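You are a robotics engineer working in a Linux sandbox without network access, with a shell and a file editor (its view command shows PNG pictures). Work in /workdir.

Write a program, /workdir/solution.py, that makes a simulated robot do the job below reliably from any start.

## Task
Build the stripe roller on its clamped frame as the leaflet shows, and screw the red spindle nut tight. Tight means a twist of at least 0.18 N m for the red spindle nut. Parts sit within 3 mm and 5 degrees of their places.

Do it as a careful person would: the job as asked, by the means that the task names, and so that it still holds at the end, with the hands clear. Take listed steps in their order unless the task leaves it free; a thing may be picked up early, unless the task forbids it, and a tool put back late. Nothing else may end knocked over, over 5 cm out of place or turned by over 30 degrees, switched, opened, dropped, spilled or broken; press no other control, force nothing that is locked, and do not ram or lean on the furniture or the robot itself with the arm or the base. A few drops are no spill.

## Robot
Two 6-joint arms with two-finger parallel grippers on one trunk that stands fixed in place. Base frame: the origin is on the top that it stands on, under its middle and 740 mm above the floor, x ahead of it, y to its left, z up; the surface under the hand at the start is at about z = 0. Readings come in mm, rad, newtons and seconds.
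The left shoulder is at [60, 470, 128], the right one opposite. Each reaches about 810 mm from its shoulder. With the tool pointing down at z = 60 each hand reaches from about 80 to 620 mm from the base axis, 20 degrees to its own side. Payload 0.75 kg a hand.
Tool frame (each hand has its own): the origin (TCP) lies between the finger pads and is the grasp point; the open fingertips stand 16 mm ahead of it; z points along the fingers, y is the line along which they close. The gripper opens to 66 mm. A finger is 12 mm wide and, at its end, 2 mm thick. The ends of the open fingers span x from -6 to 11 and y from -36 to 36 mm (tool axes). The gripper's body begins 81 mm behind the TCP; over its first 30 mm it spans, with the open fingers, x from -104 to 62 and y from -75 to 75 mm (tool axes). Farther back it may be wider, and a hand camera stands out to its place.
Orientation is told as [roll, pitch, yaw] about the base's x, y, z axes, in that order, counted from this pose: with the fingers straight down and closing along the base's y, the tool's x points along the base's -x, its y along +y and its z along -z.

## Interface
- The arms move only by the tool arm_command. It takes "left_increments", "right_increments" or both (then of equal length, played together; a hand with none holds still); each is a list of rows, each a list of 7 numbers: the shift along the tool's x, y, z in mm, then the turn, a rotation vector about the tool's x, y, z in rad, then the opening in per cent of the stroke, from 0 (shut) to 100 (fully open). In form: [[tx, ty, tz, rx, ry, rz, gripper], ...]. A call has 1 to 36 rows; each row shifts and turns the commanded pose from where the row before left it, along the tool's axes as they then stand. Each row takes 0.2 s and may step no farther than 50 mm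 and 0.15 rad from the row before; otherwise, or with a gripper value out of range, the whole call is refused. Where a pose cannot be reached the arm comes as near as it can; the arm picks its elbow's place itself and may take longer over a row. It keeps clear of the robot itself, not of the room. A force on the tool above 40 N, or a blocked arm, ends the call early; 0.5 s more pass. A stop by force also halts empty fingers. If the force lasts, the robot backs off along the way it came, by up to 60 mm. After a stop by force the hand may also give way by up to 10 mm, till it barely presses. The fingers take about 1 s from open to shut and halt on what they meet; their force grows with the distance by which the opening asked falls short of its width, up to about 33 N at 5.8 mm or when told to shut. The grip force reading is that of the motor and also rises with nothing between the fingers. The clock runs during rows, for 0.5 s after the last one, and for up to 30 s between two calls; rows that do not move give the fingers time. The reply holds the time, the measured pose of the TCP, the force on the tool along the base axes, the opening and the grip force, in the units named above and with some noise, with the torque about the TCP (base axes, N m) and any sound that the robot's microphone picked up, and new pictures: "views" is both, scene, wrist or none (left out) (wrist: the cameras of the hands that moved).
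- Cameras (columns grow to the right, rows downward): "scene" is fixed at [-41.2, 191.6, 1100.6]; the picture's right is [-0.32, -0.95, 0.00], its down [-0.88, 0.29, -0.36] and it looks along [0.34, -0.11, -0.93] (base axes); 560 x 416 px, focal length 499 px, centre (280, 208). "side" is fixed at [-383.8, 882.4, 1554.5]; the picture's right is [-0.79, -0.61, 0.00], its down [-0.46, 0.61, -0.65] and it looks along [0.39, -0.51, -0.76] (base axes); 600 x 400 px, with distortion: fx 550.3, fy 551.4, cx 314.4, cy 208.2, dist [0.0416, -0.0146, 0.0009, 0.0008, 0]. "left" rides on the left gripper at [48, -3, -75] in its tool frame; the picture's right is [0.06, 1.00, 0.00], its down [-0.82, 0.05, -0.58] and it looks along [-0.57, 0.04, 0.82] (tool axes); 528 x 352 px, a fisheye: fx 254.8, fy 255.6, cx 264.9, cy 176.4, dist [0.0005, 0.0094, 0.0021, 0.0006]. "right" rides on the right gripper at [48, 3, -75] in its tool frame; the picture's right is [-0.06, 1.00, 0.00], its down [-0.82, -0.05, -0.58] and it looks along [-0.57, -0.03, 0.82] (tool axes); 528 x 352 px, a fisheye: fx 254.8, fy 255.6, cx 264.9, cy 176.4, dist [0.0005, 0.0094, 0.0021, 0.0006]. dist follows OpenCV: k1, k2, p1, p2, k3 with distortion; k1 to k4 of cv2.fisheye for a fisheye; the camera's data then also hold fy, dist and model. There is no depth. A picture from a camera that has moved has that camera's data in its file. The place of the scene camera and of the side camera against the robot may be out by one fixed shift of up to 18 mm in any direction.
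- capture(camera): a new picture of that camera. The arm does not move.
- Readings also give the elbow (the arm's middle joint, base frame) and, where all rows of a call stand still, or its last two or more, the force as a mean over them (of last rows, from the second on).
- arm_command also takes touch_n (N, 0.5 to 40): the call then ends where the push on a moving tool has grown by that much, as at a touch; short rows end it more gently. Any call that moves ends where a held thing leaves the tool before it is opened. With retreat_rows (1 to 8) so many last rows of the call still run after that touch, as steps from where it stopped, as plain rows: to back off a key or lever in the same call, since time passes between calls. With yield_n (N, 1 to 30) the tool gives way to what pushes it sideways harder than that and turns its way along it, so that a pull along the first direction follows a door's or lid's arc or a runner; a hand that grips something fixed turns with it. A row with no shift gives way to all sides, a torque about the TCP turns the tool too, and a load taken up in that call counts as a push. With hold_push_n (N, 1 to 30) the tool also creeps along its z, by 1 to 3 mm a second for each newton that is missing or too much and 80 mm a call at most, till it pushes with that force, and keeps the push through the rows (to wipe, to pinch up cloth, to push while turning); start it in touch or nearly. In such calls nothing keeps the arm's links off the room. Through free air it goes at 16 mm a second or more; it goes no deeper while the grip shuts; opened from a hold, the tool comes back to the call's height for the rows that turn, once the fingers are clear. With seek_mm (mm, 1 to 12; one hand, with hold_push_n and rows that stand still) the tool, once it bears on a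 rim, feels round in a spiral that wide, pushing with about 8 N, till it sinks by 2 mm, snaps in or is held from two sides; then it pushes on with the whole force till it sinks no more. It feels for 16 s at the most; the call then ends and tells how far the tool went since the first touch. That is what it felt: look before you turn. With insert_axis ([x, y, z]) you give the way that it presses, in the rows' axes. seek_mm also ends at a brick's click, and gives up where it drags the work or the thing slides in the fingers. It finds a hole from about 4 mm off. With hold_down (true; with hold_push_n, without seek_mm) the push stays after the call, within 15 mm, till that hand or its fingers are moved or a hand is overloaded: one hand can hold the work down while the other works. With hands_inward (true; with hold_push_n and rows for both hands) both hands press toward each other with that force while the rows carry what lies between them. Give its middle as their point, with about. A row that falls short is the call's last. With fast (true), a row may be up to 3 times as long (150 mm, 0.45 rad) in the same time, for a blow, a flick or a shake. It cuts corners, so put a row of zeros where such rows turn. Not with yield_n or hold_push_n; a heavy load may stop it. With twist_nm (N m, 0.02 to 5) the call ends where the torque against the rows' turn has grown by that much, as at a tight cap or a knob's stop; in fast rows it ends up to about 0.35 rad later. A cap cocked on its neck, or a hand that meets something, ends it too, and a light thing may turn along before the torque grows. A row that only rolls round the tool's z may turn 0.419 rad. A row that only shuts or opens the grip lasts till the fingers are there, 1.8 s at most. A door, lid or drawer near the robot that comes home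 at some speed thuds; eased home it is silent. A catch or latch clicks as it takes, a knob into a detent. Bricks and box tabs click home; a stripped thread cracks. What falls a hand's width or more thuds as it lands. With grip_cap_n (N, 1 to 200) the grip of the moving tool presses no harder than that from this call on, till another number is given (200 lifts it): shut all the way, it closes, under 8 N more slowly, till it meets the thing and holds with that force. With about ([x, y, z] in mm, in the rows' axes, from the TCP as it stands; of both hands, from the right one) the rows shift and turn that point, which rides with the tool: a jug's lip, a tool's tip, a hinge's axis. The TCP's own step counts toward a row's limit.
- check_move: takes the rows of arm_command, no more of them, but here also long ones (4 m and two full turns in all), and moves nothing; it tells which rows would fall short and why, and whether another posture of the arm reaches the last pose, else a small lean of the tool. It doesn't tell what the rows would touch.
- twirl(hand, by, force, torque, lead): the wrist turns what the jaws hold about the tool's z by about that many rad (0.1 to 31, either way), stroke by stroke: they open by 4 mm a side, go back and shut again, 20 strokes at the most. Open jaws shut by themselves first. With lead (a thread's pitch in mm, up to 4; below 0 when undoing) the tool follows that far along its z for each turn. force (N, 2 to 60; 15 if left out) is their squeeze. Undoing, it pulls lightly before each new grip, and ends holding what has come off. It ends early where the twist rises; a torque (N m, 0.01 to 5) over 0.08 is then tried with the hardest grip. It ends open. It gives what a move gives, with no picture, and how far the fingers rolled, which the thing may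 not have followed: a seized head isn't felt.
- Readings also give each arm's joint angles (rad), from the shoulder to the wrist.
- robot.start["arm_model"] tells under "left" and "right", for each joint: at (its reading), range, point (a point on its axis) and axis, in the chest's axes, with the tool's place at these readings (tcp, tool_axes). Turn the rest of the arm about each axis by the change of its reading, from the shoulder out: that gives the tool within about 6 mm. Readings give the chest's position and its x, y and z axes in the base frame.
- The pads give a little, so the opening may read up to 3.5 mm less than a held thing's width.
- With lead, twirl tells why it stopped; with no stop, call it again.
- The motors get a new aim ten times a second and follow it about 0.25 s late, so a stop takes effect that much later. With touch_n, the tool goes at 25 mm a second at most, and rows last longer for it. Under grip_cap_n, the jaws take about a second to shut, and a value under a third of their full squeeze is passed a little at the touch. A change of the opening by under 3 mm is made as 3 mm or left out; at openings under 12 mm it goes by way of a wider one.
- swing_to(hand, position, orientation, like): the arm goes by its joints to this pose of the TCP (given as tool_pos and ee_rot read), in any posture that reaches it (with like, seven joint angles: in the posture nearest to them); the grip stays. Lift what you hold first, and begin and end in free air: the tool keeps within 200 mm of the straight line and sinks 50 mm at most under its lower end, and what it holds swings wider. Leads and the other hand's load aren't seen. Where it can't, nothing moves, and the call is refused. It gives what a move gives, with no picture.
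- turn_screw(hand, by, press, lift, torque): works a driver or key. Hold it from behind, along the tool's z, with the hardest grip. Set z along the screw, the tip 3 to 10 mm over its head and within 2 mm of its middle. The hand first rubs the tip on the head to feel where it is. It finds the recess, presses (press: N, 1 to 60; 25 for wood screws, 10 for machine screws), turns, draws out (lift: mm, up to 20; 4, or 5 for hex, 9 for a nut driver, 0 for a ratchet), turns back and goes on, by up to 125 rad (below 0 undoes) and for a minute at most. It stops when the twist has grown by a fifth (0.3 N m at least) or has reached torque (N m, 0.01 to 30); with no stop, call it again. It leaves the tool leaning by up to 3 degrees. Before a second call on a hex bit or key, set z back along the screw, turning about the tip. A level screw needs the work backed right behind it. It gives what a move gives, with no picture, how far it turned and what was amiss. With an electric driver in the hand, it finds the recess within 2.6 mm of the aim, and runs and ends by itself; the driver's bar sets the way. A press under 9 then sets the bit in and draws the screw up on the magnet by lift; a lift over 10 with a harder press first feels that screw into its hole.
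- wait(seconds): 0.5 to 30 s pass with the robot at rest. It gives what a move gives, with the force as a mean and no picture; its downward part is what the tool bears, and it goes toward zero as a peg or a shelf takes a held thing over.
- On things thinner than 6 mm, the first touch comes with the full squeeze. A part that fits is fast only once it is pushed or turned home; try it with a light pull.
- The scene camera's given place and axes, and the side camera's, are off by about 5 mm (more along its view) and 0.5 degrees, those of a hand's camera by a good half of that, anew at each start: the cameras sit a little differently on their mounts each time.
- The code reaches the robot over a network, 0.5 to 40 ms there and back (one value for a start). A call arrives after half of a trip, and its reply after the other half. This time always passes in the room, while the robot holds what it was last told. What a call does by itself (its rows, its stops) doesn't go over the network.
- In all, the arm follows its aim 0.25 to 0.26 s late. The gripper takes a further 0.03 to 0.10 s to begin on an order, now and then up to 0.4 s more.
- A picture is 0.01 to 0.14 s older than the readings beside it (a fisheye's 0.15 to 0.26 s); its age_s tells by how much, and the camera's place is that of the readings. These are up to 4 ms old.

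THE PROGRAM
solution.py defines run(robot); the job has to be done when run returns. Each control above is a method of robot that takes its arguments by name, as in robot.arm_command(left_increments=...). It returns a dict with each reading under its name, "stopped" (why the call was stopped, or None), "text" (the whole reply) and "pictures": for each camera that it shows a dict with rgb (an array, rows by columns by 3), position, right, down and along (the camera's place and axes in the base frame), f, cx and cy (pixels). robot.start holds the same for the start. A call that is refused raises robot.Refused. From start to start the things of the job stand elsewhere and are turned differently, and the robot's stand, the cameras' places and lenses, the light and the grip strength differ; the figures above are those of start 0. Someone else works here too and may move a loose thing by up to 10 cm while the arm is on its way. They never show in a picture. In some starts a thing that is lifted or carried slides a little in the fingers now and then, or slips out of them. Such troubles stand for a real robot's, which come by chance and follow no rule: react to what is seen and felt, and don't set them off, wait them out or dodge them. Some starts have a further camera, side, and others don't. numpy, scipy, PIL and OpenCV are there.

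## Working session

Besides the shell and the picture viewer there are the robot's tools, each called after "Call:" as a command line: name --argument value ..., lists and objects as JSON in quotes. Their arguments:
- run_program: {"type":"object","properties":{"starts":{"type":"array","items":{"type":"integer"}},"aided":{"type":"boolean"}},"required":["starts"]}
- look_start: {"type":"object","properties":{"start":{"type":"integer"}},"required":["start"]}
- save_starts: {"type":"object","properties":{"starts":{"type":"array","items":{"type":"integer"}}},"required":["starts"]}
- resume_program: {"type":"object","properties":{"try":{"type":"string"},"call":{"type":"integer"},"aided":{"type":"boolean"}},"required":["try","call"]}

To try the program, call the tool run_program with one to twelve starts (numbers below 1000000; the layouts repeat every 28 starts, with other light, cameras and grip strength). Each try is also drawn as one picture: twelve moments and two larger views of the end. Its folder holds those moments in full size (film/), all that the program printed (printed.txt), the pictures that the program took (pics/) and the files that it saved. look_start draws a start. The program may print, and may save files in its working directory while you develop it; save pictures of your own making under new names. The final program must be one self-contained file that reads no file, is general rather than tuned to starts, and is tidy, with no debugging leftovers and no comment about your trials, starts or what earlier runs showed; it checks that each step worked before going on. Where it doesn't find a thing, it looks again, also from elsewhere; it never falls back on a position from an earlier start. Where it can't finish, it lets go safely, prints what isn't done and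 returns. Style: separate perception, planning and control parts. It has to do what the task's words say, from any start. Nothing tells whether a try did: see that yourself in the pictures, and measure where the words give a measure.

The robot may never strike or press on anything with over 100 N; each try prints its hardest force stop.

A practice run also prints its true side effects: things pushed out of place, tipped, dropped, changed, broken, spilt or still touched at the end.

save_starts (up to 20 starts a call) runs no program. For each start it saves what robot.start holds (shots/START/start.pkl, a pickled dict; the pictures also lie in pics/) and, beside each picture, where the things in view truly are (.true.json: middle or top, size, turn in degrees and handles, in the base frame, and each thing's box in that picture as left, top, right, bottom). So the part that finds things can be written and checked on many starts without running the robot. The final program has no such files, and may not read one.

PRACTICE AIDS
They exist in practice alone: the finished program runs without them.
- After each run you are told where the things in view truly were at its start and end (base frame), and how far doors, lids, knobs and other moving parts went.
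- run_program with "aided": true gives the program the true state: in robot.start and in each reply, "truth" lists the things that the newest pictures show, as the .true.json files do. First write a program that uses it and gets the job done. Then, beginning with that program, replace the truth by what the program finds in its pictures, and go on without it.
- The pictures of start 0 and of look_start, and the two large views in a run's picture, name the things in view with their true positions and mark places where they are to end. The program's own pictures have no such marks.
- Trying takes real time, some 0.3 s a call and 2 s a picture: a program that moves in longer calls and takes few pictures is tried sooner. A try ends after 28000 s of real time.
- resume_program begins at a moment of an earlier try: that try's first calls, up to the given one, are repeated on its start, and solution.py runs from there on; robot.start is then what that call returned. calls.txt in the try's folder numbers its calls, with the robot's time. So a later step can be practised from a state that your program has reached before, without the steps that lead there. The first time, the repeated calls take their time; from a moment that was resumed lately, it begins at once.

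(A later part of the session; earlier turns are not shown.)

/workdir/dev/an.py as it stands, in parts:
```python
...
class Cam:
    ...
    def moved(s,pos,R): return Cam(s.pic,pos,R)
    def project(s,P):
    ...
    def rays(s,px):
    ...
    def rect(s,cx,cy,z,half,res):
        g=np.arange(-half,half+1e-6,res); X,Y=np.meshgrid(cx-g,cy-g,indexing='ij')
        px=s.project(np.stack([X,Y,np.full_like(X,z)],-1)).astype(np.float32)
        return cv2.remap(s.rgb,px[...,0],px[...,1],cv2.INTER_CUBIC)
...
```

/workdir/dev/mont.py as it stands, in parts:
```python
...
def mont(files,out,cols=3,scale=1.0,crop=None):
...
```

```bash
cd /workdir; ls; ls dev src tmp runs; cat dev/an.py; cat dev/kin.py
```

```text
dev
pics
runs
shots
solution.py
src
start0
tmp
dev:
an.py
e1.py
e2.py
e3.py
explib.py
kfit.py
kfit2.py
kin.py
mont.py
obs.py

runs:
003_start25
004_start0
005_start0
005_start12
005_start25
009_start28
009_start56

src:

tmp:
a.png
b.png
obs0.pkl
obs12.pkl
obs25.pkl
obs28.pkl
poses28.pkl
s0_leaf.png
s0_right.png
s0_scene.png
sheet0.png
sheet1.png
sheet2.png
sheet3.png
sheet4.png
import numpy as np, cv2, pickle, json
from scipy.spatial.transform import Rotation as Rot
from scipy.optimize import least_squares
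from scipy import ndimage as ndi
R0=np.diag([-1.,1.,-1.])
def rot_of(rpy): return Rot.from_euler('xyz',rpy).as_matrix()@R0
class Cam:
    def __init__(s,pic,pos=None,R=None):
        s.pic=pic; s.rgb=pic['rgb']
        s.pos=np.array(pic['position'],float) if pos is None else pos
        if R is None:
            R=np.column_stack([pic['right'],pic['down'],pic['along']]); u,_,v=np.linalg.svd(R); R=u@v
        s.R=R; s.f=np.array([pic['f'],pic.get('fy',pic['f'])]); s.c=np.array([pic['cx'],pic['cy']])-0.5
        s.model=pic.get('model'); s.k=np.array(pic.get('dist',[0]*5),float)
    def moved(s,pos,R): return Cam(s.pic,pos,R)
    def project(s,P):
        q=(np.asarray(P,float)-s.pos)@s.R; k=s.k
        if s.model=='fisheye':
            r=np.hypot(q[...,0],q[...,1])+1e-9; th=np.arctan2(r,q[...,2]); t2=th*th
            d=th*(1+t2*(k[0]+t2*(k[1]+t2*(k[2]+t2*k[3]))))
            xy=q[...,:2]*(d/r)[...,None]
        else:
            xy=q[...,:2]/q[...,2:]; x,y=xy[...,0],xy[...,1]; r2=x*x+y*y
            g=1+r2*(k[0]+r2*(k[1]+r2*k[4]))
            xy=np.stack([x*g+2*k[2]*x*y+k[3]*(r2+2*x*x),y*g+k[2]*(r2+2*y*y)+2*k[3]*x*y],-1)
        return xy*s.f+s.c
    def rays(s,px):
        xy=(np.asarray(px,float)-s.c)/s.f; k=s.k
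        if s.model=='fisheye':
            d=np.hypot(xy[...,0],xy[...,1])+1e-9; th=d.copy()
            for _ in range(8):
                t2=th*th; th=d/(1+t2*(k[0]+t2*(k[1]+t2*(k[2]+t2*k[3]))))
            q=np.concatenate([xy*(np.sin(th)/d)[...,None],np.cos(th)[...,None]],-1)
        else:
            u=cv2.undistortPoints(xy.reshape(-1,1,2),np.eye(3),k).reshape(xy.shape)
            q=np.concatenate([u,np.ones(u.shape[:-1]+(1,))],-1); q/=np.linalg.norm(q,axis=-1,keepdims=True)
        return q@s.R.T
    def hit(s,px,z):
        r=s.rays(px); return s.pos+r*((z-s.pos[2])/r[...,2])[...,None]
    def rect(s,cx,cy,z,half,res):
        g=np.arange(-half,half+1e-6,res); X,Y=np.meshgrid(cx-g,cy-g,indexing='ij')
        px=s.project(np.stack([X,Y,np.full_like(X,z)],-1)).astype(np.float32)
        return cv2.remap(s.rgb,px[...,0],px[...,1],cv2.INTER_CUBIC)
def truth(start):
    import glob
    th={}
    for f in glob.glob(f'/workdir/shots/{start}/pics/*.true.json'):
        for t in json.load(open(f))['things']: th[(t['name'],tuple(t['centre']))]=t
    return [t for t in th.values() if any(w in t['name'] for w in('ring','spacer','disc','spindle'))]

KINDS={'orange end disc':(20,10,0),'wide yellow ring':(26.5,26,11),'short black spacer':(13,10,0),'narrow blue ring':(26.5,13,11),'long white spacer':(13,20,0),'red spindle nut':(16,16,0)}
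class Chain:
    def __init__(s,start,h):
        m=start['arm_model'][h]; idx=[0,1,3,4,5,6]; s.idx=idx
        C=np.array(start['chest position'])*0+[0,0,128.]
        s.at=np.array(m['at'])[idx]; s.pt=np.array(m['point'])[idx]+C; s.ax=np.array(m['axis'])[idx]; s.ax/=np.linalg.norm(s.ax,axis=1,keepdims=True)
        s.tcp=np.array(m['tcp'])+C; u,_,v=np.linalg.svd(np.array(m['tool_axes']).T); s.R=u@v; s.range=np.array(m['range'])[idx]
    def fk(s,q,full=False):
        R=np.eye(3); t=np.zeros(3); A=[];P=[]
        for i in range(6):
            A.append(R@s.ax[i]); P.append(R@s.pt[i]+t)
            Ri=Rot.from_rotvec(s.ax[i]*(q[i]-s.at[i])).as_matrix()
            t=R@(s.pt[i]-Ri@s.pt[i])+t; R=R@Ri
        if full: return R@s.tcp+t,R@s.R,np.array(A),np.array(P)
        return R@s.tcp+t,R@s.R
def balanced(rgb):
    im=rgb.astype(np.float32)
    return im
def hsv_ev(img):
    hsv=cv2.cvtColor(img.astype(np.float32)/255,cv2.COLOR_RGB2HSV); h,sat,v=hsv[...,0],hsv[...,1],hsv[...,2]
    h=np.where(h>300,h-360,h)
    return {'orange end disc':(h>10)&(h<30)&(sat>.5),'wide yellow ring':(h>38)&(h<62)&(sat>.5),'narrow blue ring':(h>195)&(h<235)&(sat>.35),'red spindle nut':(h>-20)&(h<10)&(sat>.35)}
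def sample(img,px):
    px=px.astype(np.float32)
    return cv2.remap(img,px[...,0],px[...,1],cv2.INTER_LINEAR,borderMode=cv2.BORDER_REPLICATE)
def edges(img,pts,nrm,w):
    s=np.arange(-w-1,w+1.01,0.5)
    prof=sample(img,pts[:,None]+nrm[:,None]*s[None,:,None])
    g=np.linalg.norm(prof[:,2:]-prof[:,:-2],axis=-1); s=s[1:-1]
    k=np.clip(np.argmax(g*np.exp(-.5*(s/w)**2),1),1,len(s)-2); i=np.arange(len(pts))
    a,b,c=g[i,k-1],g[i,k],g[i,k+1]
    off=s[k]+0.5*np.clip(0.5*(a-c)/np.minimum(a-2*b+c,-1e-6),-1,1)
    return pts+nrm*off[:,None],b
def fit_circle(cam,img,C,radii,w=2.5,free_r=True):
    C=np.array(C,float); ph=np.linspace(0,2*np.pi,40,endpoint=False); U=np.stack([np.cos(ph),np.sin(ph),0*ph],1); T=np.stack([-np.sin(ph),np.cos(ph),0*ph],1)
    radii=np.array(radii,float)
    for it in range(3):
        E=[];N=[]
        for r in radii:
            p=cam.project(C+r*U); t=cam.project(C+r*U+0.01*T)-p; n=np.stack([t[:,1],-t[:,0]],1); n/=np.linalg.norm(n,axis=1,keepdims=True)
            e,g=edges(img,p,n,w if it==0 else 1.5); E.append(e);N.append(n)
        def res(x): return np.concatenate([((cam.project(np.r_[x[:2],C[2]]+r*U)-e)*n).sum(1) for r,e,n in zip(x[2:],E,N)])
        o=least_squares(res,np.r_[C[:2],radii],loss='soft_l1',f_scale=0.3); C[:2]=o.x[:2]; radii=o.x[2:]
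    return C,radii,np.sqrt(np.mean(o.fun**2))
def ik(ch,p,R,q):
    q=np.array(q,float)
    for _ in range(30):
        p0,Ra,A,P=ch.fk(q,True)
        e=np.r_[p-p0,200*Rot.from_matrix(R@Ra.T).as_rotvec()]
        if np.abs(e).max()<0.01: break
        J=np.vstack([np.cross(A,p0-P).T,200*A.T])
        q+=np.linalg.solve(J.T@J+np.eye(6)*1,J.T@e)
    return q
import numpy as np, pickle, time, os, sys, math
from scipy.spatial.transform import Rotation as Rot
R0=np.diag([-1.,1.,-1.])
LOG=[]
def rot_of(rpy): return Rot.from_euler('xyz',rpy).as_matrix()@R0
def turn(v):
    x,y,z=v; a=math.sqrt(x*x+y*y+z*z)
    if a<1e-12: return np.eye(3)
    x,y,z=x/a,y/a,z/a; c,s=math.cos(a),math.sin(a); t=1-c
    return np.array([[t*x*x+c,t*x*y-s*z,t*x*z+s*y],[t*x*y+s*z,t*y*y+c,t*y*z-s*x],[t*x*z-s*y,t*y*z+s*x,t*z*z+c]])
def rvec(R): return Rot.from_matrix(R).as_rotvec()
def tool_R(yaw,tilt=0.): return turn([0,0,yaw])@turn([0,-tilt,0])@R0
IDX=[0,1,3,4,5,6]
class Chain:
    def __init__(s,start,h):
        m=start['arm_model'][h]; C=np.array([0,0,128.])
        s.at=np.array(m['at'])[IDX]; s.pt=np.array(m['point'])[IDX]+C; s.ax=np.array(m['axis'])[IDX]; s.ax/=np.linalg.norm(s.ax,axis=1,keepdims=True)
        s.tcp=np.array(m['tcp'])+C; u,_,v=np.linalg.svd(np.array(m['tool_axes']).T); s.R=u@v; s.range=np.array(m['range'])[IDX]
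    def fk(s,q,full=False):
        R=np.eye(3); t=np.zeros(3); A=[];P=[]
        for i in range(6):
            A.append(R@s.ax[i]); P.append(R@s.pt[i]+t)
            Ri=turn(s.ax[i]*(q[i]-s.at[i]))
            t=R@(s.pt[i]-Ri@s.pt[i])+t; R=R@Ri
        if full: return R@s.tcp+t,R@s.R,np.array(A),np.array(P)
        return R@s.tcp+t,R@s.R
    def ik(s,p,R,q):
        q=np.array(q,float)
        for _ in range(40):
            p0,Ra,A,P=s.fk(q,True)
            e=np.r_[p-p0,200*rvec(R@Ra.T)]
            if np.abs(e).max()<0.005: return q
            J=np.vstack([np.cross(A,p0-P).T,200*A.T])
            q+=np.clip(np.linalg.solve(J.T@J+np.eye(6)*4,J.T@e),-.4,.4)
        return None
    def ok(s,q,m=0.06): return q is not None and np.all(q>s.range[:,0]+m) and np.all(q<s.range[:,1]-m) and q[2]>0.3
class X:
    def __init__(s,robot):
        s.r=robot; s.last=robot.start; s.grip={'left':100,'right':100}
        s.cmd={h:s.pose(h) for h in('left','right')}
        s.ch={h:Chain(robot.start,h) for h in('left','right')}
        LOG.append(('start',{},robot.start))
    def pose(s,h): return np.array(s.last[h+'_tool_pos'],float),rot_of(s.last[h+'_ee_rot'])
    def q(s,h): return np.array(s.last[h+'_joint angles'])[IDX]
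    def call(s,name,tag='',**kw):
        r=getattr(s.r,name)(**kw)
        if 'right_tool_pos' in r: s.last=r
        LOG.append((name,dict(kw,tag=tag,cmd={h:(p.copy(),R.copy()) for h,(p,R) in s.cmd.items()}),r))
        return r
    def feasible(s,h,p,R):
        p0,Ra=s.cmd[h]; rv=rvec(Ra.T@R); q=s.q(h)
        for t in np.linspace(0,1,8):
            q=s.ch[h].ik(p0+t*(np.array(p)-p0),Ra@turn(rv*t),q)
            if not s.ch[h].ok(q): return False
        return True
    def rows(s,h,p,R,step=30,astep=0.12,grip=None):
        p0,Ra=s.cmd[h]
        p=np.array(p,float); rv=rvec(Ra.T@R)
        n=int(max(1,np.ceil(np.linalg.norm(p-p0)/step),np.ceil(np.linalg.norm(rv)/astep)))
        if grip is not None: s.grip[h]=grip
        rows=[];Rc=Ra
        for i in range(n):
            rows.append(list(map(float,Rc.T@(p-p0)/n))+list(map(float,rv/n))+[float(s.grip[h])])
            Rc=Rc@turn(rv/n)
        s.cmd[h]=(p,R)
        return rows
    def go(s,h,p,R,step=30,grip=None,still=0,tag='',**kw):
        if not s.feasible(h,p,R): print('infeasible',h,p,tag); return None
        rows=s.rows(h,p,R,step,grip=grip)
        rows+=[[0.]*6+[float(s.grip[h])]]*still
        while len(rows)>36:
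            s.call('arm_command',**{h+'_increments':rows[:36]}); rows=rows[36:]
        r=s.call('arm_command',tag=tag,**{h+'_increments':rows},**kw)
        s.show(h,tag)
        ex=[k+': '+str(r[k]) for k in r if 'reach' in k or 'short' in k]
        if ex: print(ex)
        if r['stopped'] or ex: s.cmd[h]=s.pose(h)
        return r
    def show(s,h,tag=''):
        p,R=s.pose(h); pc,Rc=s.cmd[h]
        print(f"{len(LOG)-1:3d} t={s.last['t']:.1f} {h} {tag} pos",p.round(1),'err',(p-pc).round(1),'rerr',np.degrees(rvec(R@Rc.T)).round(2),'F',s.last[h+'_ft_force'],'op',s.last[h+'_opening'],s.last[h+'_finger_force'],s.last['stopped'])
def save():
    pickle.dump(LOG,open('log.pkl','wb'))
    print('.'*1500)
```

View /workdir/start0/pics/000_scene.png

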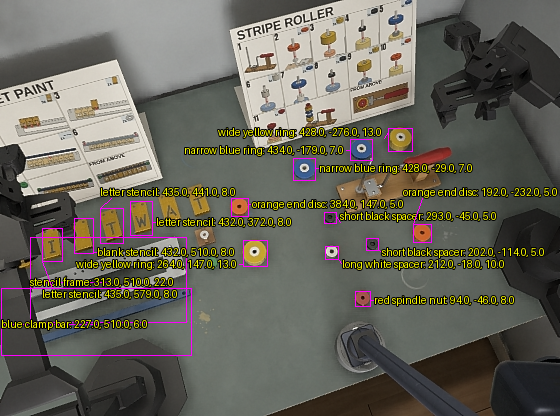

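```bash
cd /workdir; cat dev/kfit2.py; cat dev/kfit.py | head -60; cat dev/mont.py; ls runs/009_start28/pics | head -100; cat runs/009_start28/calls.txt | tail -30
```

```text
import sys; sys.path.insert(0,'dev')
from an import *
from obs import observations
from kfit import grav
np.set_printoptions(linewidth=200,suppress=True)
import os
run,s='009_start28',28
L=pickle.load(open(f'runs/{run}/log.pkl','rb')); T=truth(s)
if not os.path.exists('tmp/obs28.pkl'): pickle.dump(observations(run,s)[2],open('tmp/obs28.pkl','wb'))
O=pickle.load(open('tmp/obs28.pkl','rb'))
for k in KINDS:
    x=[q['rr'] for q in O if q['name']==k and q['d']<250]
    if x: print(k,len(x),np.mean(x,0).round(2),np.std(x,0).round(2))
out={}
for h in ('right','left'):
  ch=Chain(L[0][2],h); o=[q for q in O if q['h']==h]
  ids=sorted({q['i'] for q in o})
  Q={};S={};prev=None;sg=np.zeros(6)
  for i,l in enumerate(L):
      if h+'_tool_pos' not in l[2]: continue
      q=ik(ch,np.array(l[2][h+'_tool_pos']),rot_of(l[2][h+'_ee_rot']),np.array(l[2][h+'_joint angles'])[ch.idx])
      if prev is not None: sg=np.clip(sg+(q-prev)/0.003,-1,1)
      Q[i]=q;S[i]=sg.copy();prev=q
  G={i:grav(ch,Q[i]) for i in ids}
  cams={i:Cam(L[i][2]['pictures'][h]) for i in ids}
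  for mode in ('off','off+comp','off+comp+play'):
    def poses(x,i):
        dq=np.radians(x[:6]+x[12:18]*G[i]+x[18:24]*S[i])
        p0,Ra=ch.fk(Q[i]); p1,Rb=ch.fk(Q[i]+dq); D=Rb@Ra.T
        c=cams[i]; pos=p1+D@(c.pos-p0)+Rb@x[6:9]; R=D@c.R@Rot.from_rotvec(np.radians(x[9:12])).as_matrix()
        return c.moved(pos,R),p1-p0,np.degrees(Rot.from_matrix(D).as_rotvec())
    def res(x):
        P=np.array([np.r_[t['centre'][:2],KINDS[t['name']][1]] for t in T]); P[:,:2]+=x[24:].reshape(-1,2)
        cc={i:poses(x,i)[0] for i in ids}
        r=[cc[q['i']].project(P[q['j']])-q['px'] for q in o]
        return np.r_[np.ravel(r)/0.3,x[:6]/3,x[6:9]/2,x[9:12]/0.4,x[12:18]/(2 if 'comp' in mode else 1e-3),x[18:24]/(.5 if 'play' in mode else 1e-3),x[24:]/0.3]
    f=least_squares(res,np.zeros(24+2*len(T)),loss='soft_l1',x_scale='jac',max_nfev=25)
    r=f.fun[:2*len(o)].reshape(-1,2)*0.3
    print(h,mode,len(ids),len(o),'rms',np.sqrt((r**2).mean(0)).round(2),'med',np.median(abs(r),0).round(2),'off',f.x[:6].round(2),'mount',f.x[6:12].round(2),'compl',f.x[12:18].round(2),'play',f.x[18:24].round(3))
  if h=='right':
    for i in ids[18:42]: print('   ',i,S[i].round(1),np.mean([r[k] for k,q in enumerate(o) if q['i']==i],0).round(2))
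  for i,l in enumerate(L):
      if h in l[2].get('pictures',{}) and h+'_tool_pos' in l[2]:
          G[i]=grav(ch,Q[i]); cams[i]=Cam(l[2]['pictures'][h]); c=poses(f.x,i)[0]; out[h,i]=(c.pos,c.R)
          dq=np.radians(f.x[:6]+f.x[12:18]*G[i]+f.x[18:24]*S[i]); out[h,'tool',i]=ch.fk(Q[i]+dq)
  for i in Q:
      dq=np.radians(f.x[:6]+f.x[12:18]*grav(ch,Q[i])+f.x[18:24]*S[i]); out[h,'tool',i]=ch.fk(Q[i]+dq,True)
pickle.dump(out,open('tmp/poses28.pkl','wb'))
import sys; sys.path.insert(0,'dev')
from an import *
def nominal_mount(h):
    s=1 if h=='right' else -1
    R=np.array([[-0.06*s,1,0],[-0.818,-0.049*s,-0.574],[-0.574,-0.035*s,0.818]]).T; u,_,v=np.linalg.svd(R)
    return np.array([47.55,2.85*s,-75.2]),u@v
def grav(ch,q):
    p,R,A,P=ch.fk(q,True)
    ms=[(0.8,(P[1]+P[2])/2,2),(0.5,(P[2]+P[4])/2,3),(0.7,p-R[:,2]*120,6)]
    tau=np.zeros(6)
    for m,c,n in ms:
        for i in range(n): tau[i]+=A[i]@np.cross((c-P[i])/1000,[0,0,-9.81*m])
    return tau
if __name__=='__main__':
  for s in (0,12,25):
    L=pickle.load(open(f'runs/005_start{s}/log.pkl','rb')); T=truth(s); O=pickle.load(open(f'tmp/obs{s}.pkl','rb'))
    for h in ('right','left'):
        ch=Chain(L[0][2],h); o=[q for q in O if q['h']==h]
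        ids=sorted({q['i'] for q in o})
        Q={i:np.array(L[i][2][h+'_joint angles'])[ch.idx] for i in ids}
        fkerr=np.array([ch.fk(Q[i])[0]-L[i][2][h+'_tool_pos'] for i in ids])
        print(s,h,len(ids),len(o),'fk err',fkerr.mean(0).round(2),fkerr.std(0).round(2))
        G={i:grav(ch,Q[i]) for i in ids}
        cams={i:Cam(L[i][2]['pictures'][h]) for i in ids}
        def poses(x,i):
            dq=np.radians(x[:6]+x[12:18]*G[i])
            p0,Ra=ch.fk(Q[i]); p1,Rb=ch.fk(Q[i]+dq); D=Rb@Ra.T
            c=cams[i]; pos=p1+D@(c.pos-p0)+Rb@x[6:9]; R=D@c.R@Rot.from_rotvec(np.radians(x[9:12])).as_matrix()
            return c.moved(pos,R),p1-p0,np.degrees(Rot.from_matrix(D).as_rotvec())
        def res(x):
            P=np.array([np.r_[t['centre'][:2],KINDS[t['name']][1]] for t in T]); P[:,:2]+=x[18:].reshape(-1,2)
            cc={i:poses(x,i)[0] for i in ids}
            r=[cc[q['i']].project(P[q['j']])-q['px'] for q in o]
            return np.r_[np.ravel(r)/0.5,x[:6]/3,x[6:9]/2,x[9:12]/0.4,x[12:18]/2,x[18:]/0.3]
        f=least_squares(res,np.zeros(18+2*len(T)),loss='soft_l1')
        r=f.fun[:2*len(o)].reshape(-1,2)*0.5
        print('  rms',np.sqrt((r**2).mean(0)).round(2),'med',np.median(abs(r),0).round(2),'off',f.x[:6].round(2),'mount',f.x[6:12].round(2),'compl',f.x[12:18].round(2))
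        print('  dp',poses(f.x,ids[3])[1].round(1),poses(f.x,ids[3])[2].round(2))
        if s==25:
            for i in ids: print('   ',i,G[i].round(2),[tuple(r[k].round(1).tolist()) for k,q in enumerate(o) if q['i']==i])
import sys
from PIL import Image, ImageDraw
def mont(files,out,cols=3,scale=1.0,crop=None):
    ims=[Image.open(f).convert('RGB') if isinstance(f,str) else Image.fromarray(f) for f in files]
    if crop: ims=[i.crop(crop) for i in ims]
    ims=[i.resize((int(i.width*scale),int(i.height*scale)),Image.LANCZOS) for i in ims]
    w=max(i.width for i in ims);h=max(i.height for i in ims)
    rows=(len(ims)+cols-1)//cols
    W=Image.new('RGB',(w*cols,h*rows))
    for k,i in enumerate(ims):
        if isinstance(files[k],str): ImageDraw.Draw(i).text((3,3),files[k].split('/')[-1],fill=(255,0,255))
        W.paste(i,((k%cols)*w,(k//cols)*h))
    W.save(out)
if __name__=='__main__':
    mont(sys.argv[4:],sys.argv[1],int(sys.argv[2]),float(sys.argv[3]))
000_left.json
000_left.png
000_right.json
000_right.png
000_scene.json
000_scene.png
000_side.json
000_side.png
001_right.json
001_right.png
002_right.json
002_right.png
003_right.json
003_right.png
005_right.json
005_right.png
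006_right.json
006_right.png
008_right.json
008_right.png
010_right.json
010_right.png
011_right.json
011_right.png
012_right.json
012_right.png
014_right.json
014_right.png
015_right.json
015_right.png
017_right.json
017_right.png
018_right.json
018_right.png
019_right.json
019_right.png
021_right.json
021_right.png
022_right.json
022_right.png
024_right.json
024_right.png
025_right.json
025_right.png
026_right.json
026_right.png
028_right.json
028_right.png
029_right.json
029_right.png
031_right.json
031_right.png
034_right.json
034_right.png
036_right.json
036_right.png
038_right.json
038_right.png
041_right.json
041_right.png
043_right.json
043_right.png
045_right.json
045_right.png
048_right.json
048_right.png
050_right.json
050_right.png
052_right.json
052_right.png
055_right.json
055_right.png
057_right.json
057_right.png
059_right.json
059_right.png
062_right.json
062_right.png
064_right.json
064_right.png
066_right.json
066_right.png
069_right.json
069_right.png
071_right.json
071_right.png
074_right.json
074_right.png
075_right.json
075_right.png
077_right.json
077_right.png
079_right.json
079_right.png
081_right.json
081_right.png
082_right.json
082_right.png
086_right.json
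086_right.png
66 103.8 s arm_command
67 104.7 s arm_command
68 106.4 s arm_command
69 108.8 s arm_command
70 111.3 s arm_command
71 113.6 s arm_command
72 115.4 s arm_command
73 116.7 s arm_command
74 118.1 s arm_command
75 120.4 s arm_command
76 123.7 s arm_command
77 123.8 s capture
78 123.8 s capture
79 123.8 s capture
80 126.7 s arm_command
81 128.5 s arm_command
82 130.0 s arm_command
83 132.9 s arm_command
84 136.7 s arm_command
85 139.9 s arm_command
86 143.6 s arm_command
87 146.4 s arm_command
88 148.7 s arm_command
89 151.7 s arm_command
90 154.0 s arm_command
91 156.2 s arm_command
92 158.3 s arm_command
93 161.7 s arm_command
94 164.6 s arm_command
95 166.3 s arm_command
```

View /workdir/tmp/s0_leaf.png

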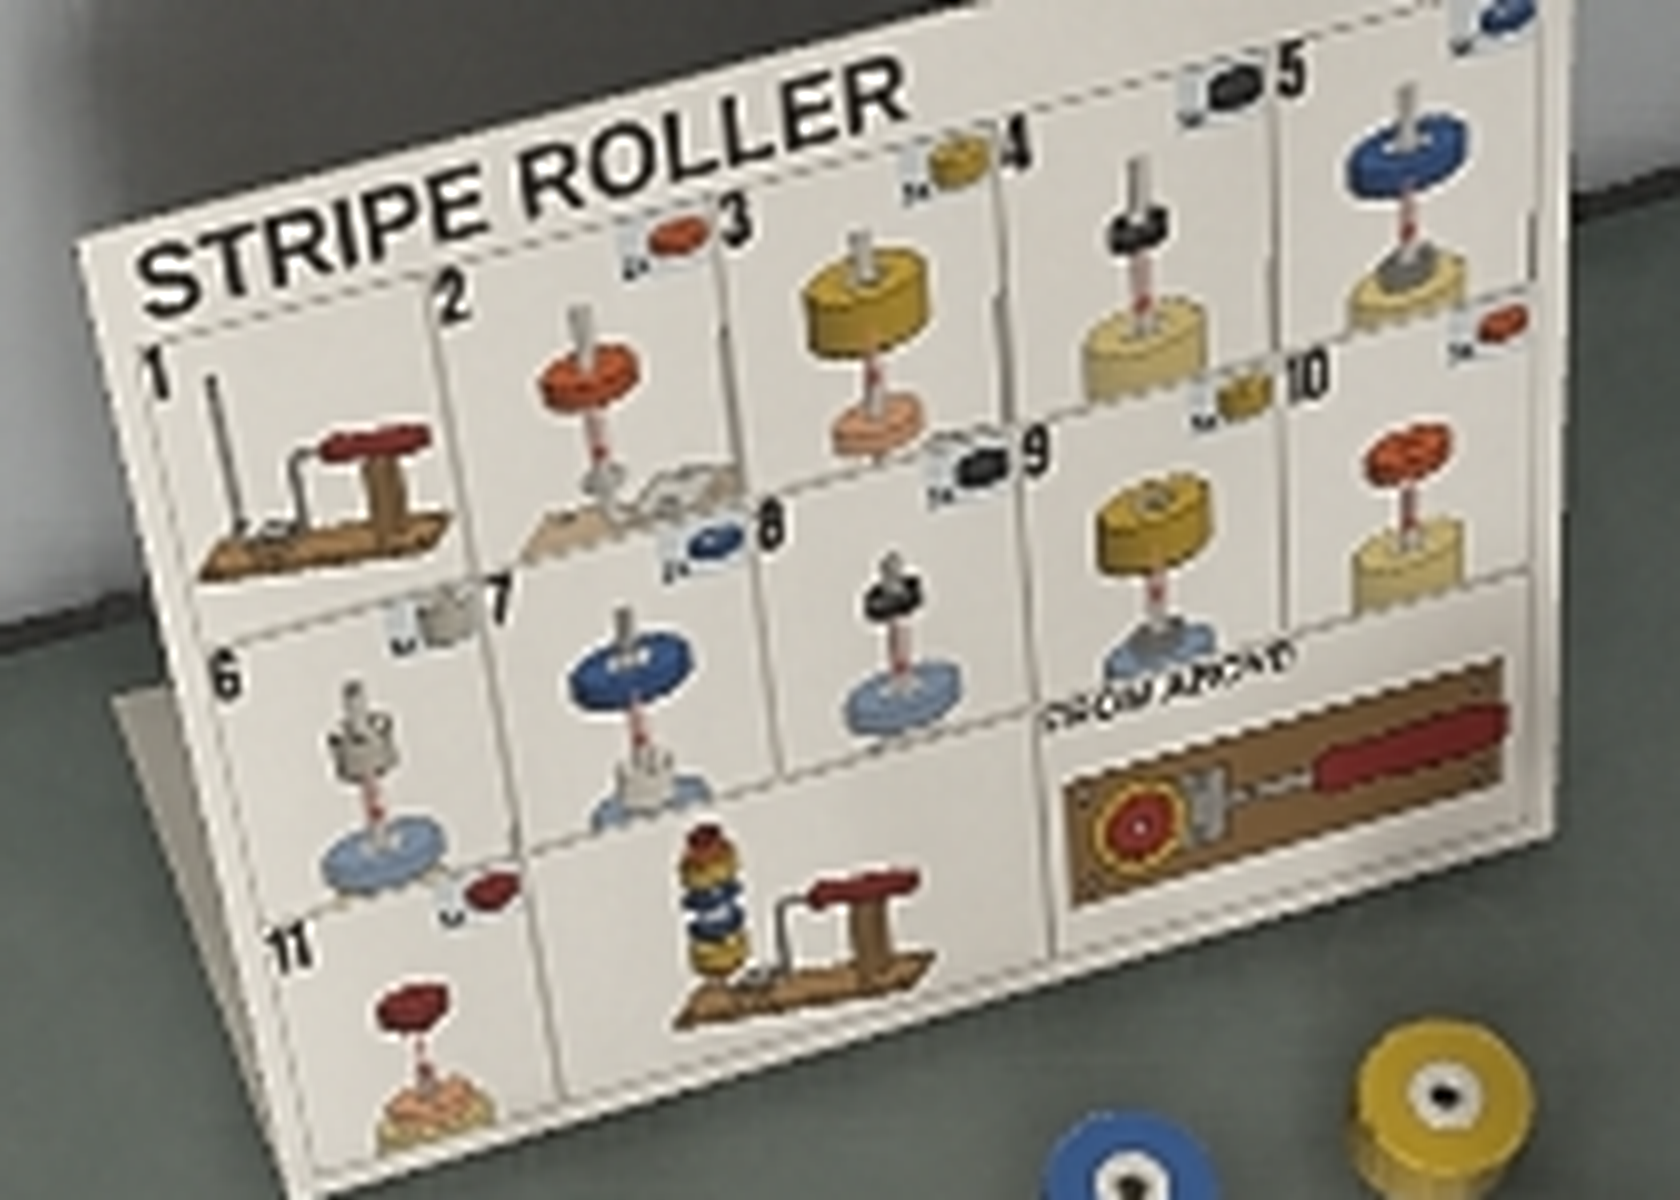

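```bash
cd /workdir; cat > tmp/v.py <<'E'
import sys; sys.path.insert(0,'dev')
from an import *
from mont import mont
L=pickle.load(open('runs/009_start28/log.pkl','rb'))
ims=[]
for i in range(56,80):
    for c in L[i][2].get('pictures',{}):
        print(i,c,L[i][1].get('tag'), L[i][2].get(c+'_tool_pos'), L[i][2].get(c+'_ee_rot'))
ims=[L[i][2]['pictures'][c]['rgb'] for i,c in [(69,'right'),(71,'left'),(72,'left'),(73,'left'),(75,'left'),(66,'right')]]
mont(ims,'tmp/a.png',2,1.6)
E
python3 tmp/v.py
```

```text
57 right  [289.5, -152.3, 238.8] [-0.002, 0.005, 0.946]
59 right  [191.9, -227.6, 92.9] [-0.002, -0.007, 1.063]
60 right  [192.2, -228.8, 52.9] [0.0, -0.009, 1.059]
62 right  [202.3, -117.0, 90.5] [-0.003, 0.0, 1.178]
63 right  [203.6, -112.8, 55.7] [-0.003, -0.01, 1.18]
65 right  [213.8, -22.0, 89.4] [-0.003, 0.002, 1.234]
66 right  [215.2, -17.2, 52.4] [-0.004, -0.007, 1.239]
69 scene  None None
69 right  [330.4, -125.8, 234.9] [0.0, 0.0, 0.421]
71 left  [260.9, 100.2, 254.2] [0.012, -0.677, -1.103]
72 left  [290.1, 4.5, 222.5] [0.019, -0.773, -1.159]
73 left  [304.2, -33.3, 192.4] [0.017, -0.771, -1.161]
74 scene  None None
74 left  [308.1, -52.6, 162.5] [0.007, -0.775, -1.142]
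75 left  [259.3, 96.6, 254.9] [0.017, -0.883, -1.119]
77 left  None None
78 side  None None
79 scene  None None
```

View /workdir/tmp/a.png

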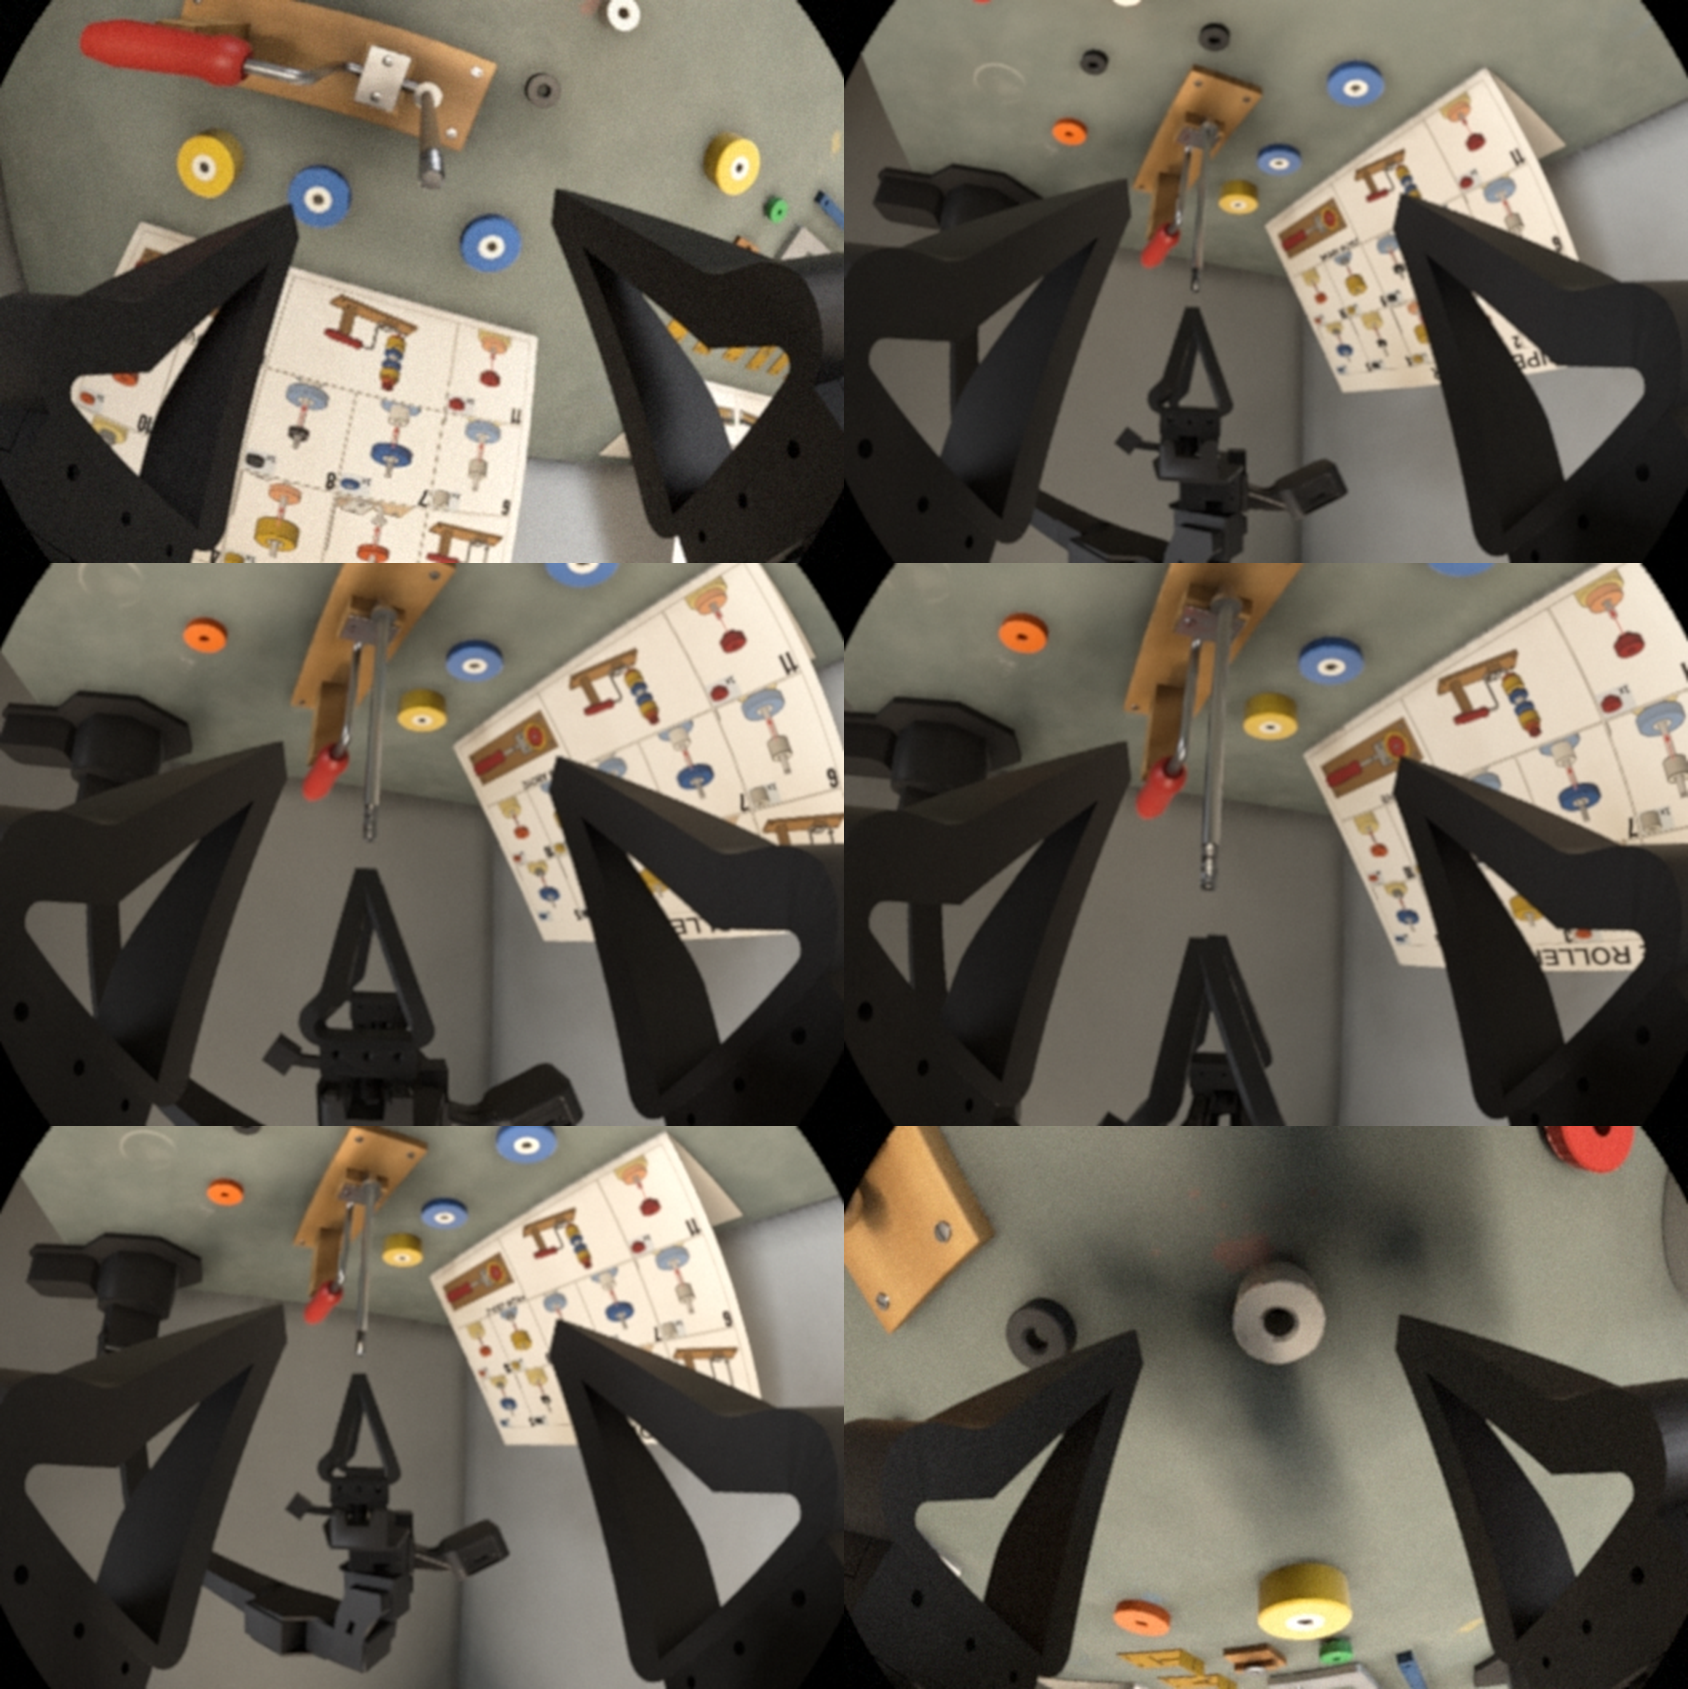

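```bash
cd /workdir; cat > tmp/v.py <<'E'
import sys; sys.path.insert(0,'dev')
from an import *
from mont import mont
np.set_printoptions(suppress=True,precision=1)
L=pickle.load(open('runs/009_start28/log.pkl','rb'))
PS=pickle.load(open('tmp/poses28.pkl','rb'))
def cam(h,i): return Cam(L[i][2]['pictures'][h]).moved(*PS[h,i])
def tri(obs):
    A=np.zeros((3,3));b=np.zeros(3)
    for c,px in obs:
        r=c.rays(np.array(px,float)); M=np.eye(3)-np.outer(r,r); A+=M;b+=M@c.pos
    P=np.linalg.solve(A,b); return P,[c.project(P)-px for c,px in obs]
def m(x,y,col,row): return ((x-844*col+.5)/1.6-.5,(y-563*row+.5)/1.6-.5)
r69=cam('right',69);l71=cam('left',71);l72=cam('left',72);l73=cam('left',73);l75=cam('left',75)
print('tip',tri([(r69,m(431,181,0,0)),(l71,m(1195,291,1,0)),(l72,m(369,839,0,1)),(l73,m(1208,888,1,1)),(l75,m(360,1353,0,2))]))
print('shoulder',tri([(l71,m(1195,267,1,0)),(l72,m(371,803,0,1)),(l73,m(1210,843,1,1)),(l75,m(361,1330,0,2)),(r69,m(431,162,0,0))]))
# rectified views from many right-hand pictures
ims=[]
for h,i in [('right',69),('right',57)]:
    for z in (12,):
        ims.append(cam(h,i).rect(330,-200,z,160,0.4))
mont(ims,'tmp/a.png',2,1)
for i in range(60):
    if 'right' in L[i][2].get('pictures',{}): print(i,L[i][2]['right_tool_pos'],L[i][2]['right_ee_rot'],end=' | ')
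E
python3 tmp/v.py
```

```text
tip (array([ 325. , -125.8,  197.7]), [array([ 0.7, -2.6]), array([0.1, 0.4]), array([ 0.4, -0.8]), array([ 0.2, -2. ]), array([0.3, 1.6])])
shoulder (array([ 324.8, -125.4,  178. ]), [array([1. , 0.7]), array([ 0. , -0.1]), array([-0.2, -1.8]), array([0.4, 0.9]), array([ 0.6, -3.3])])
0 [277.0, -219.9, 304.3] [-0.01, 0.009, 0.003] | 1 [207.6, -221.4, 288.7] [-0.007, -0.073, -0.101] | 2 [290.9, -250.9, 241.6] [0.005, -0.125, 0.129] | 3 [261.0, -262.9, 262.5] [0.002, 0.061, 1.275] | 4 [221.7, -169.9, 291.9] [0.004, 0.143, 1.848] | 5 [325.7, -178.6, 280.6] [-0.01, 0.302, -0.26] | 6 [197.8, -67.9, 272.0] [0.014, -0.094, 2.208] | 7 [234.6, -161.7, 270.6] [0.007, 0.047, 2.063] | 8 [318.6, -142.3, 287.6] [0.0, -0.139, 0.901] | 9 [223.8, -162.2, 245.0] [-0.014, 0.354, -0.031] | 10 [287.4, -179.1, 289.4] [0.014, 0.094, 1.839] | 11 [192.4, -253.5, 273.7] [-0.003, 0.363, -0.054] | 12 [309.2, -275.5, 266.9] [0.002, -0.089, 0.625] | 13 [251.1, -58.8, 285.2] [-0.003, -0.089, 1.339] | 14 [254.3, -50.5, 255.4] [-0.007, -0.045, 1.658] | 15 [170.8, -219.4, 294.9] [-0.004, 0.375, 1.944] | 16 [215.1, -296.5, 289.2] [-0.004, 0.345, -0.241] | 17 [337.7, -189.1, 254.4] [-0.003, 0.093, -0.459] | 18 [228.7, -161.6, 231.9] [-0.013, 0.218, 0.08] | 19 [239.4, -221.3, 273.9] [-0.004, -0.311, 0.339] | 20 [331.1, -286.5, 247.2] [0.003, -0.204, 0.766] | 21 [291.1, -151.4, 239.2] [0.002, 0.002, 0.941] | 23 [290.5, -151.0, 239.2] [0.001, 0.002, 0.942] | 25 [290.2, -149.5, 239.8] [0.002, 0.002, 0.937] | 27 [292.1, -149.5, 235.2] [0.002, 0.016, 0.941] | 29 [290.1, -152.4, 238.4] [0.001, 0.002, 0.941] | 31 [293.6, -150.9, 240.5] [0.001, 0.0, 0.941] | 33 [292.3, -151.1, 237.4] [0.001, 0.007, 0.941] | 35 [290.8, -150.3, 237.5] [0.002, 0.007, 0.942] | 37 [290.1, -150.0, 238.7]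 [0.0, 0.007, 0.939] | 39 [291.4, -148.6, 237.1] [0.0, 0.016, 0.941] | 41 [289.2, -152.4, 240.5] [0.0, 0.002, 0.941] | 43 [290.2, -150.8, 240.8] [0.0, -0.003, 0.941] | 45 [290.0, -152.8, 234.7] [0.0, 0.007, 0.941] | 47 [290.8, -151.9, 238.1] [-0.002, 0.002, 0.941] | 49 [292.5, -149.4, 234.9] [-0.002, 0.017, 0.941] | 51 [292.2, -149.3, 235.2] [0.0, 0.012, 0.941] | 53 [291.9, -149.2, 235.3] [0.004, 0.013, 0.943] | 55 [289.5, -152.7, 238.9] [-0.001, -0.003, 0.944] | 57 [289.5, -152.3, 238.8] [-0.002, 0.005, 0.946] | 59 [191.9, -227.6, 92.9] [-0.002, -0.007, 1.063] | 
```

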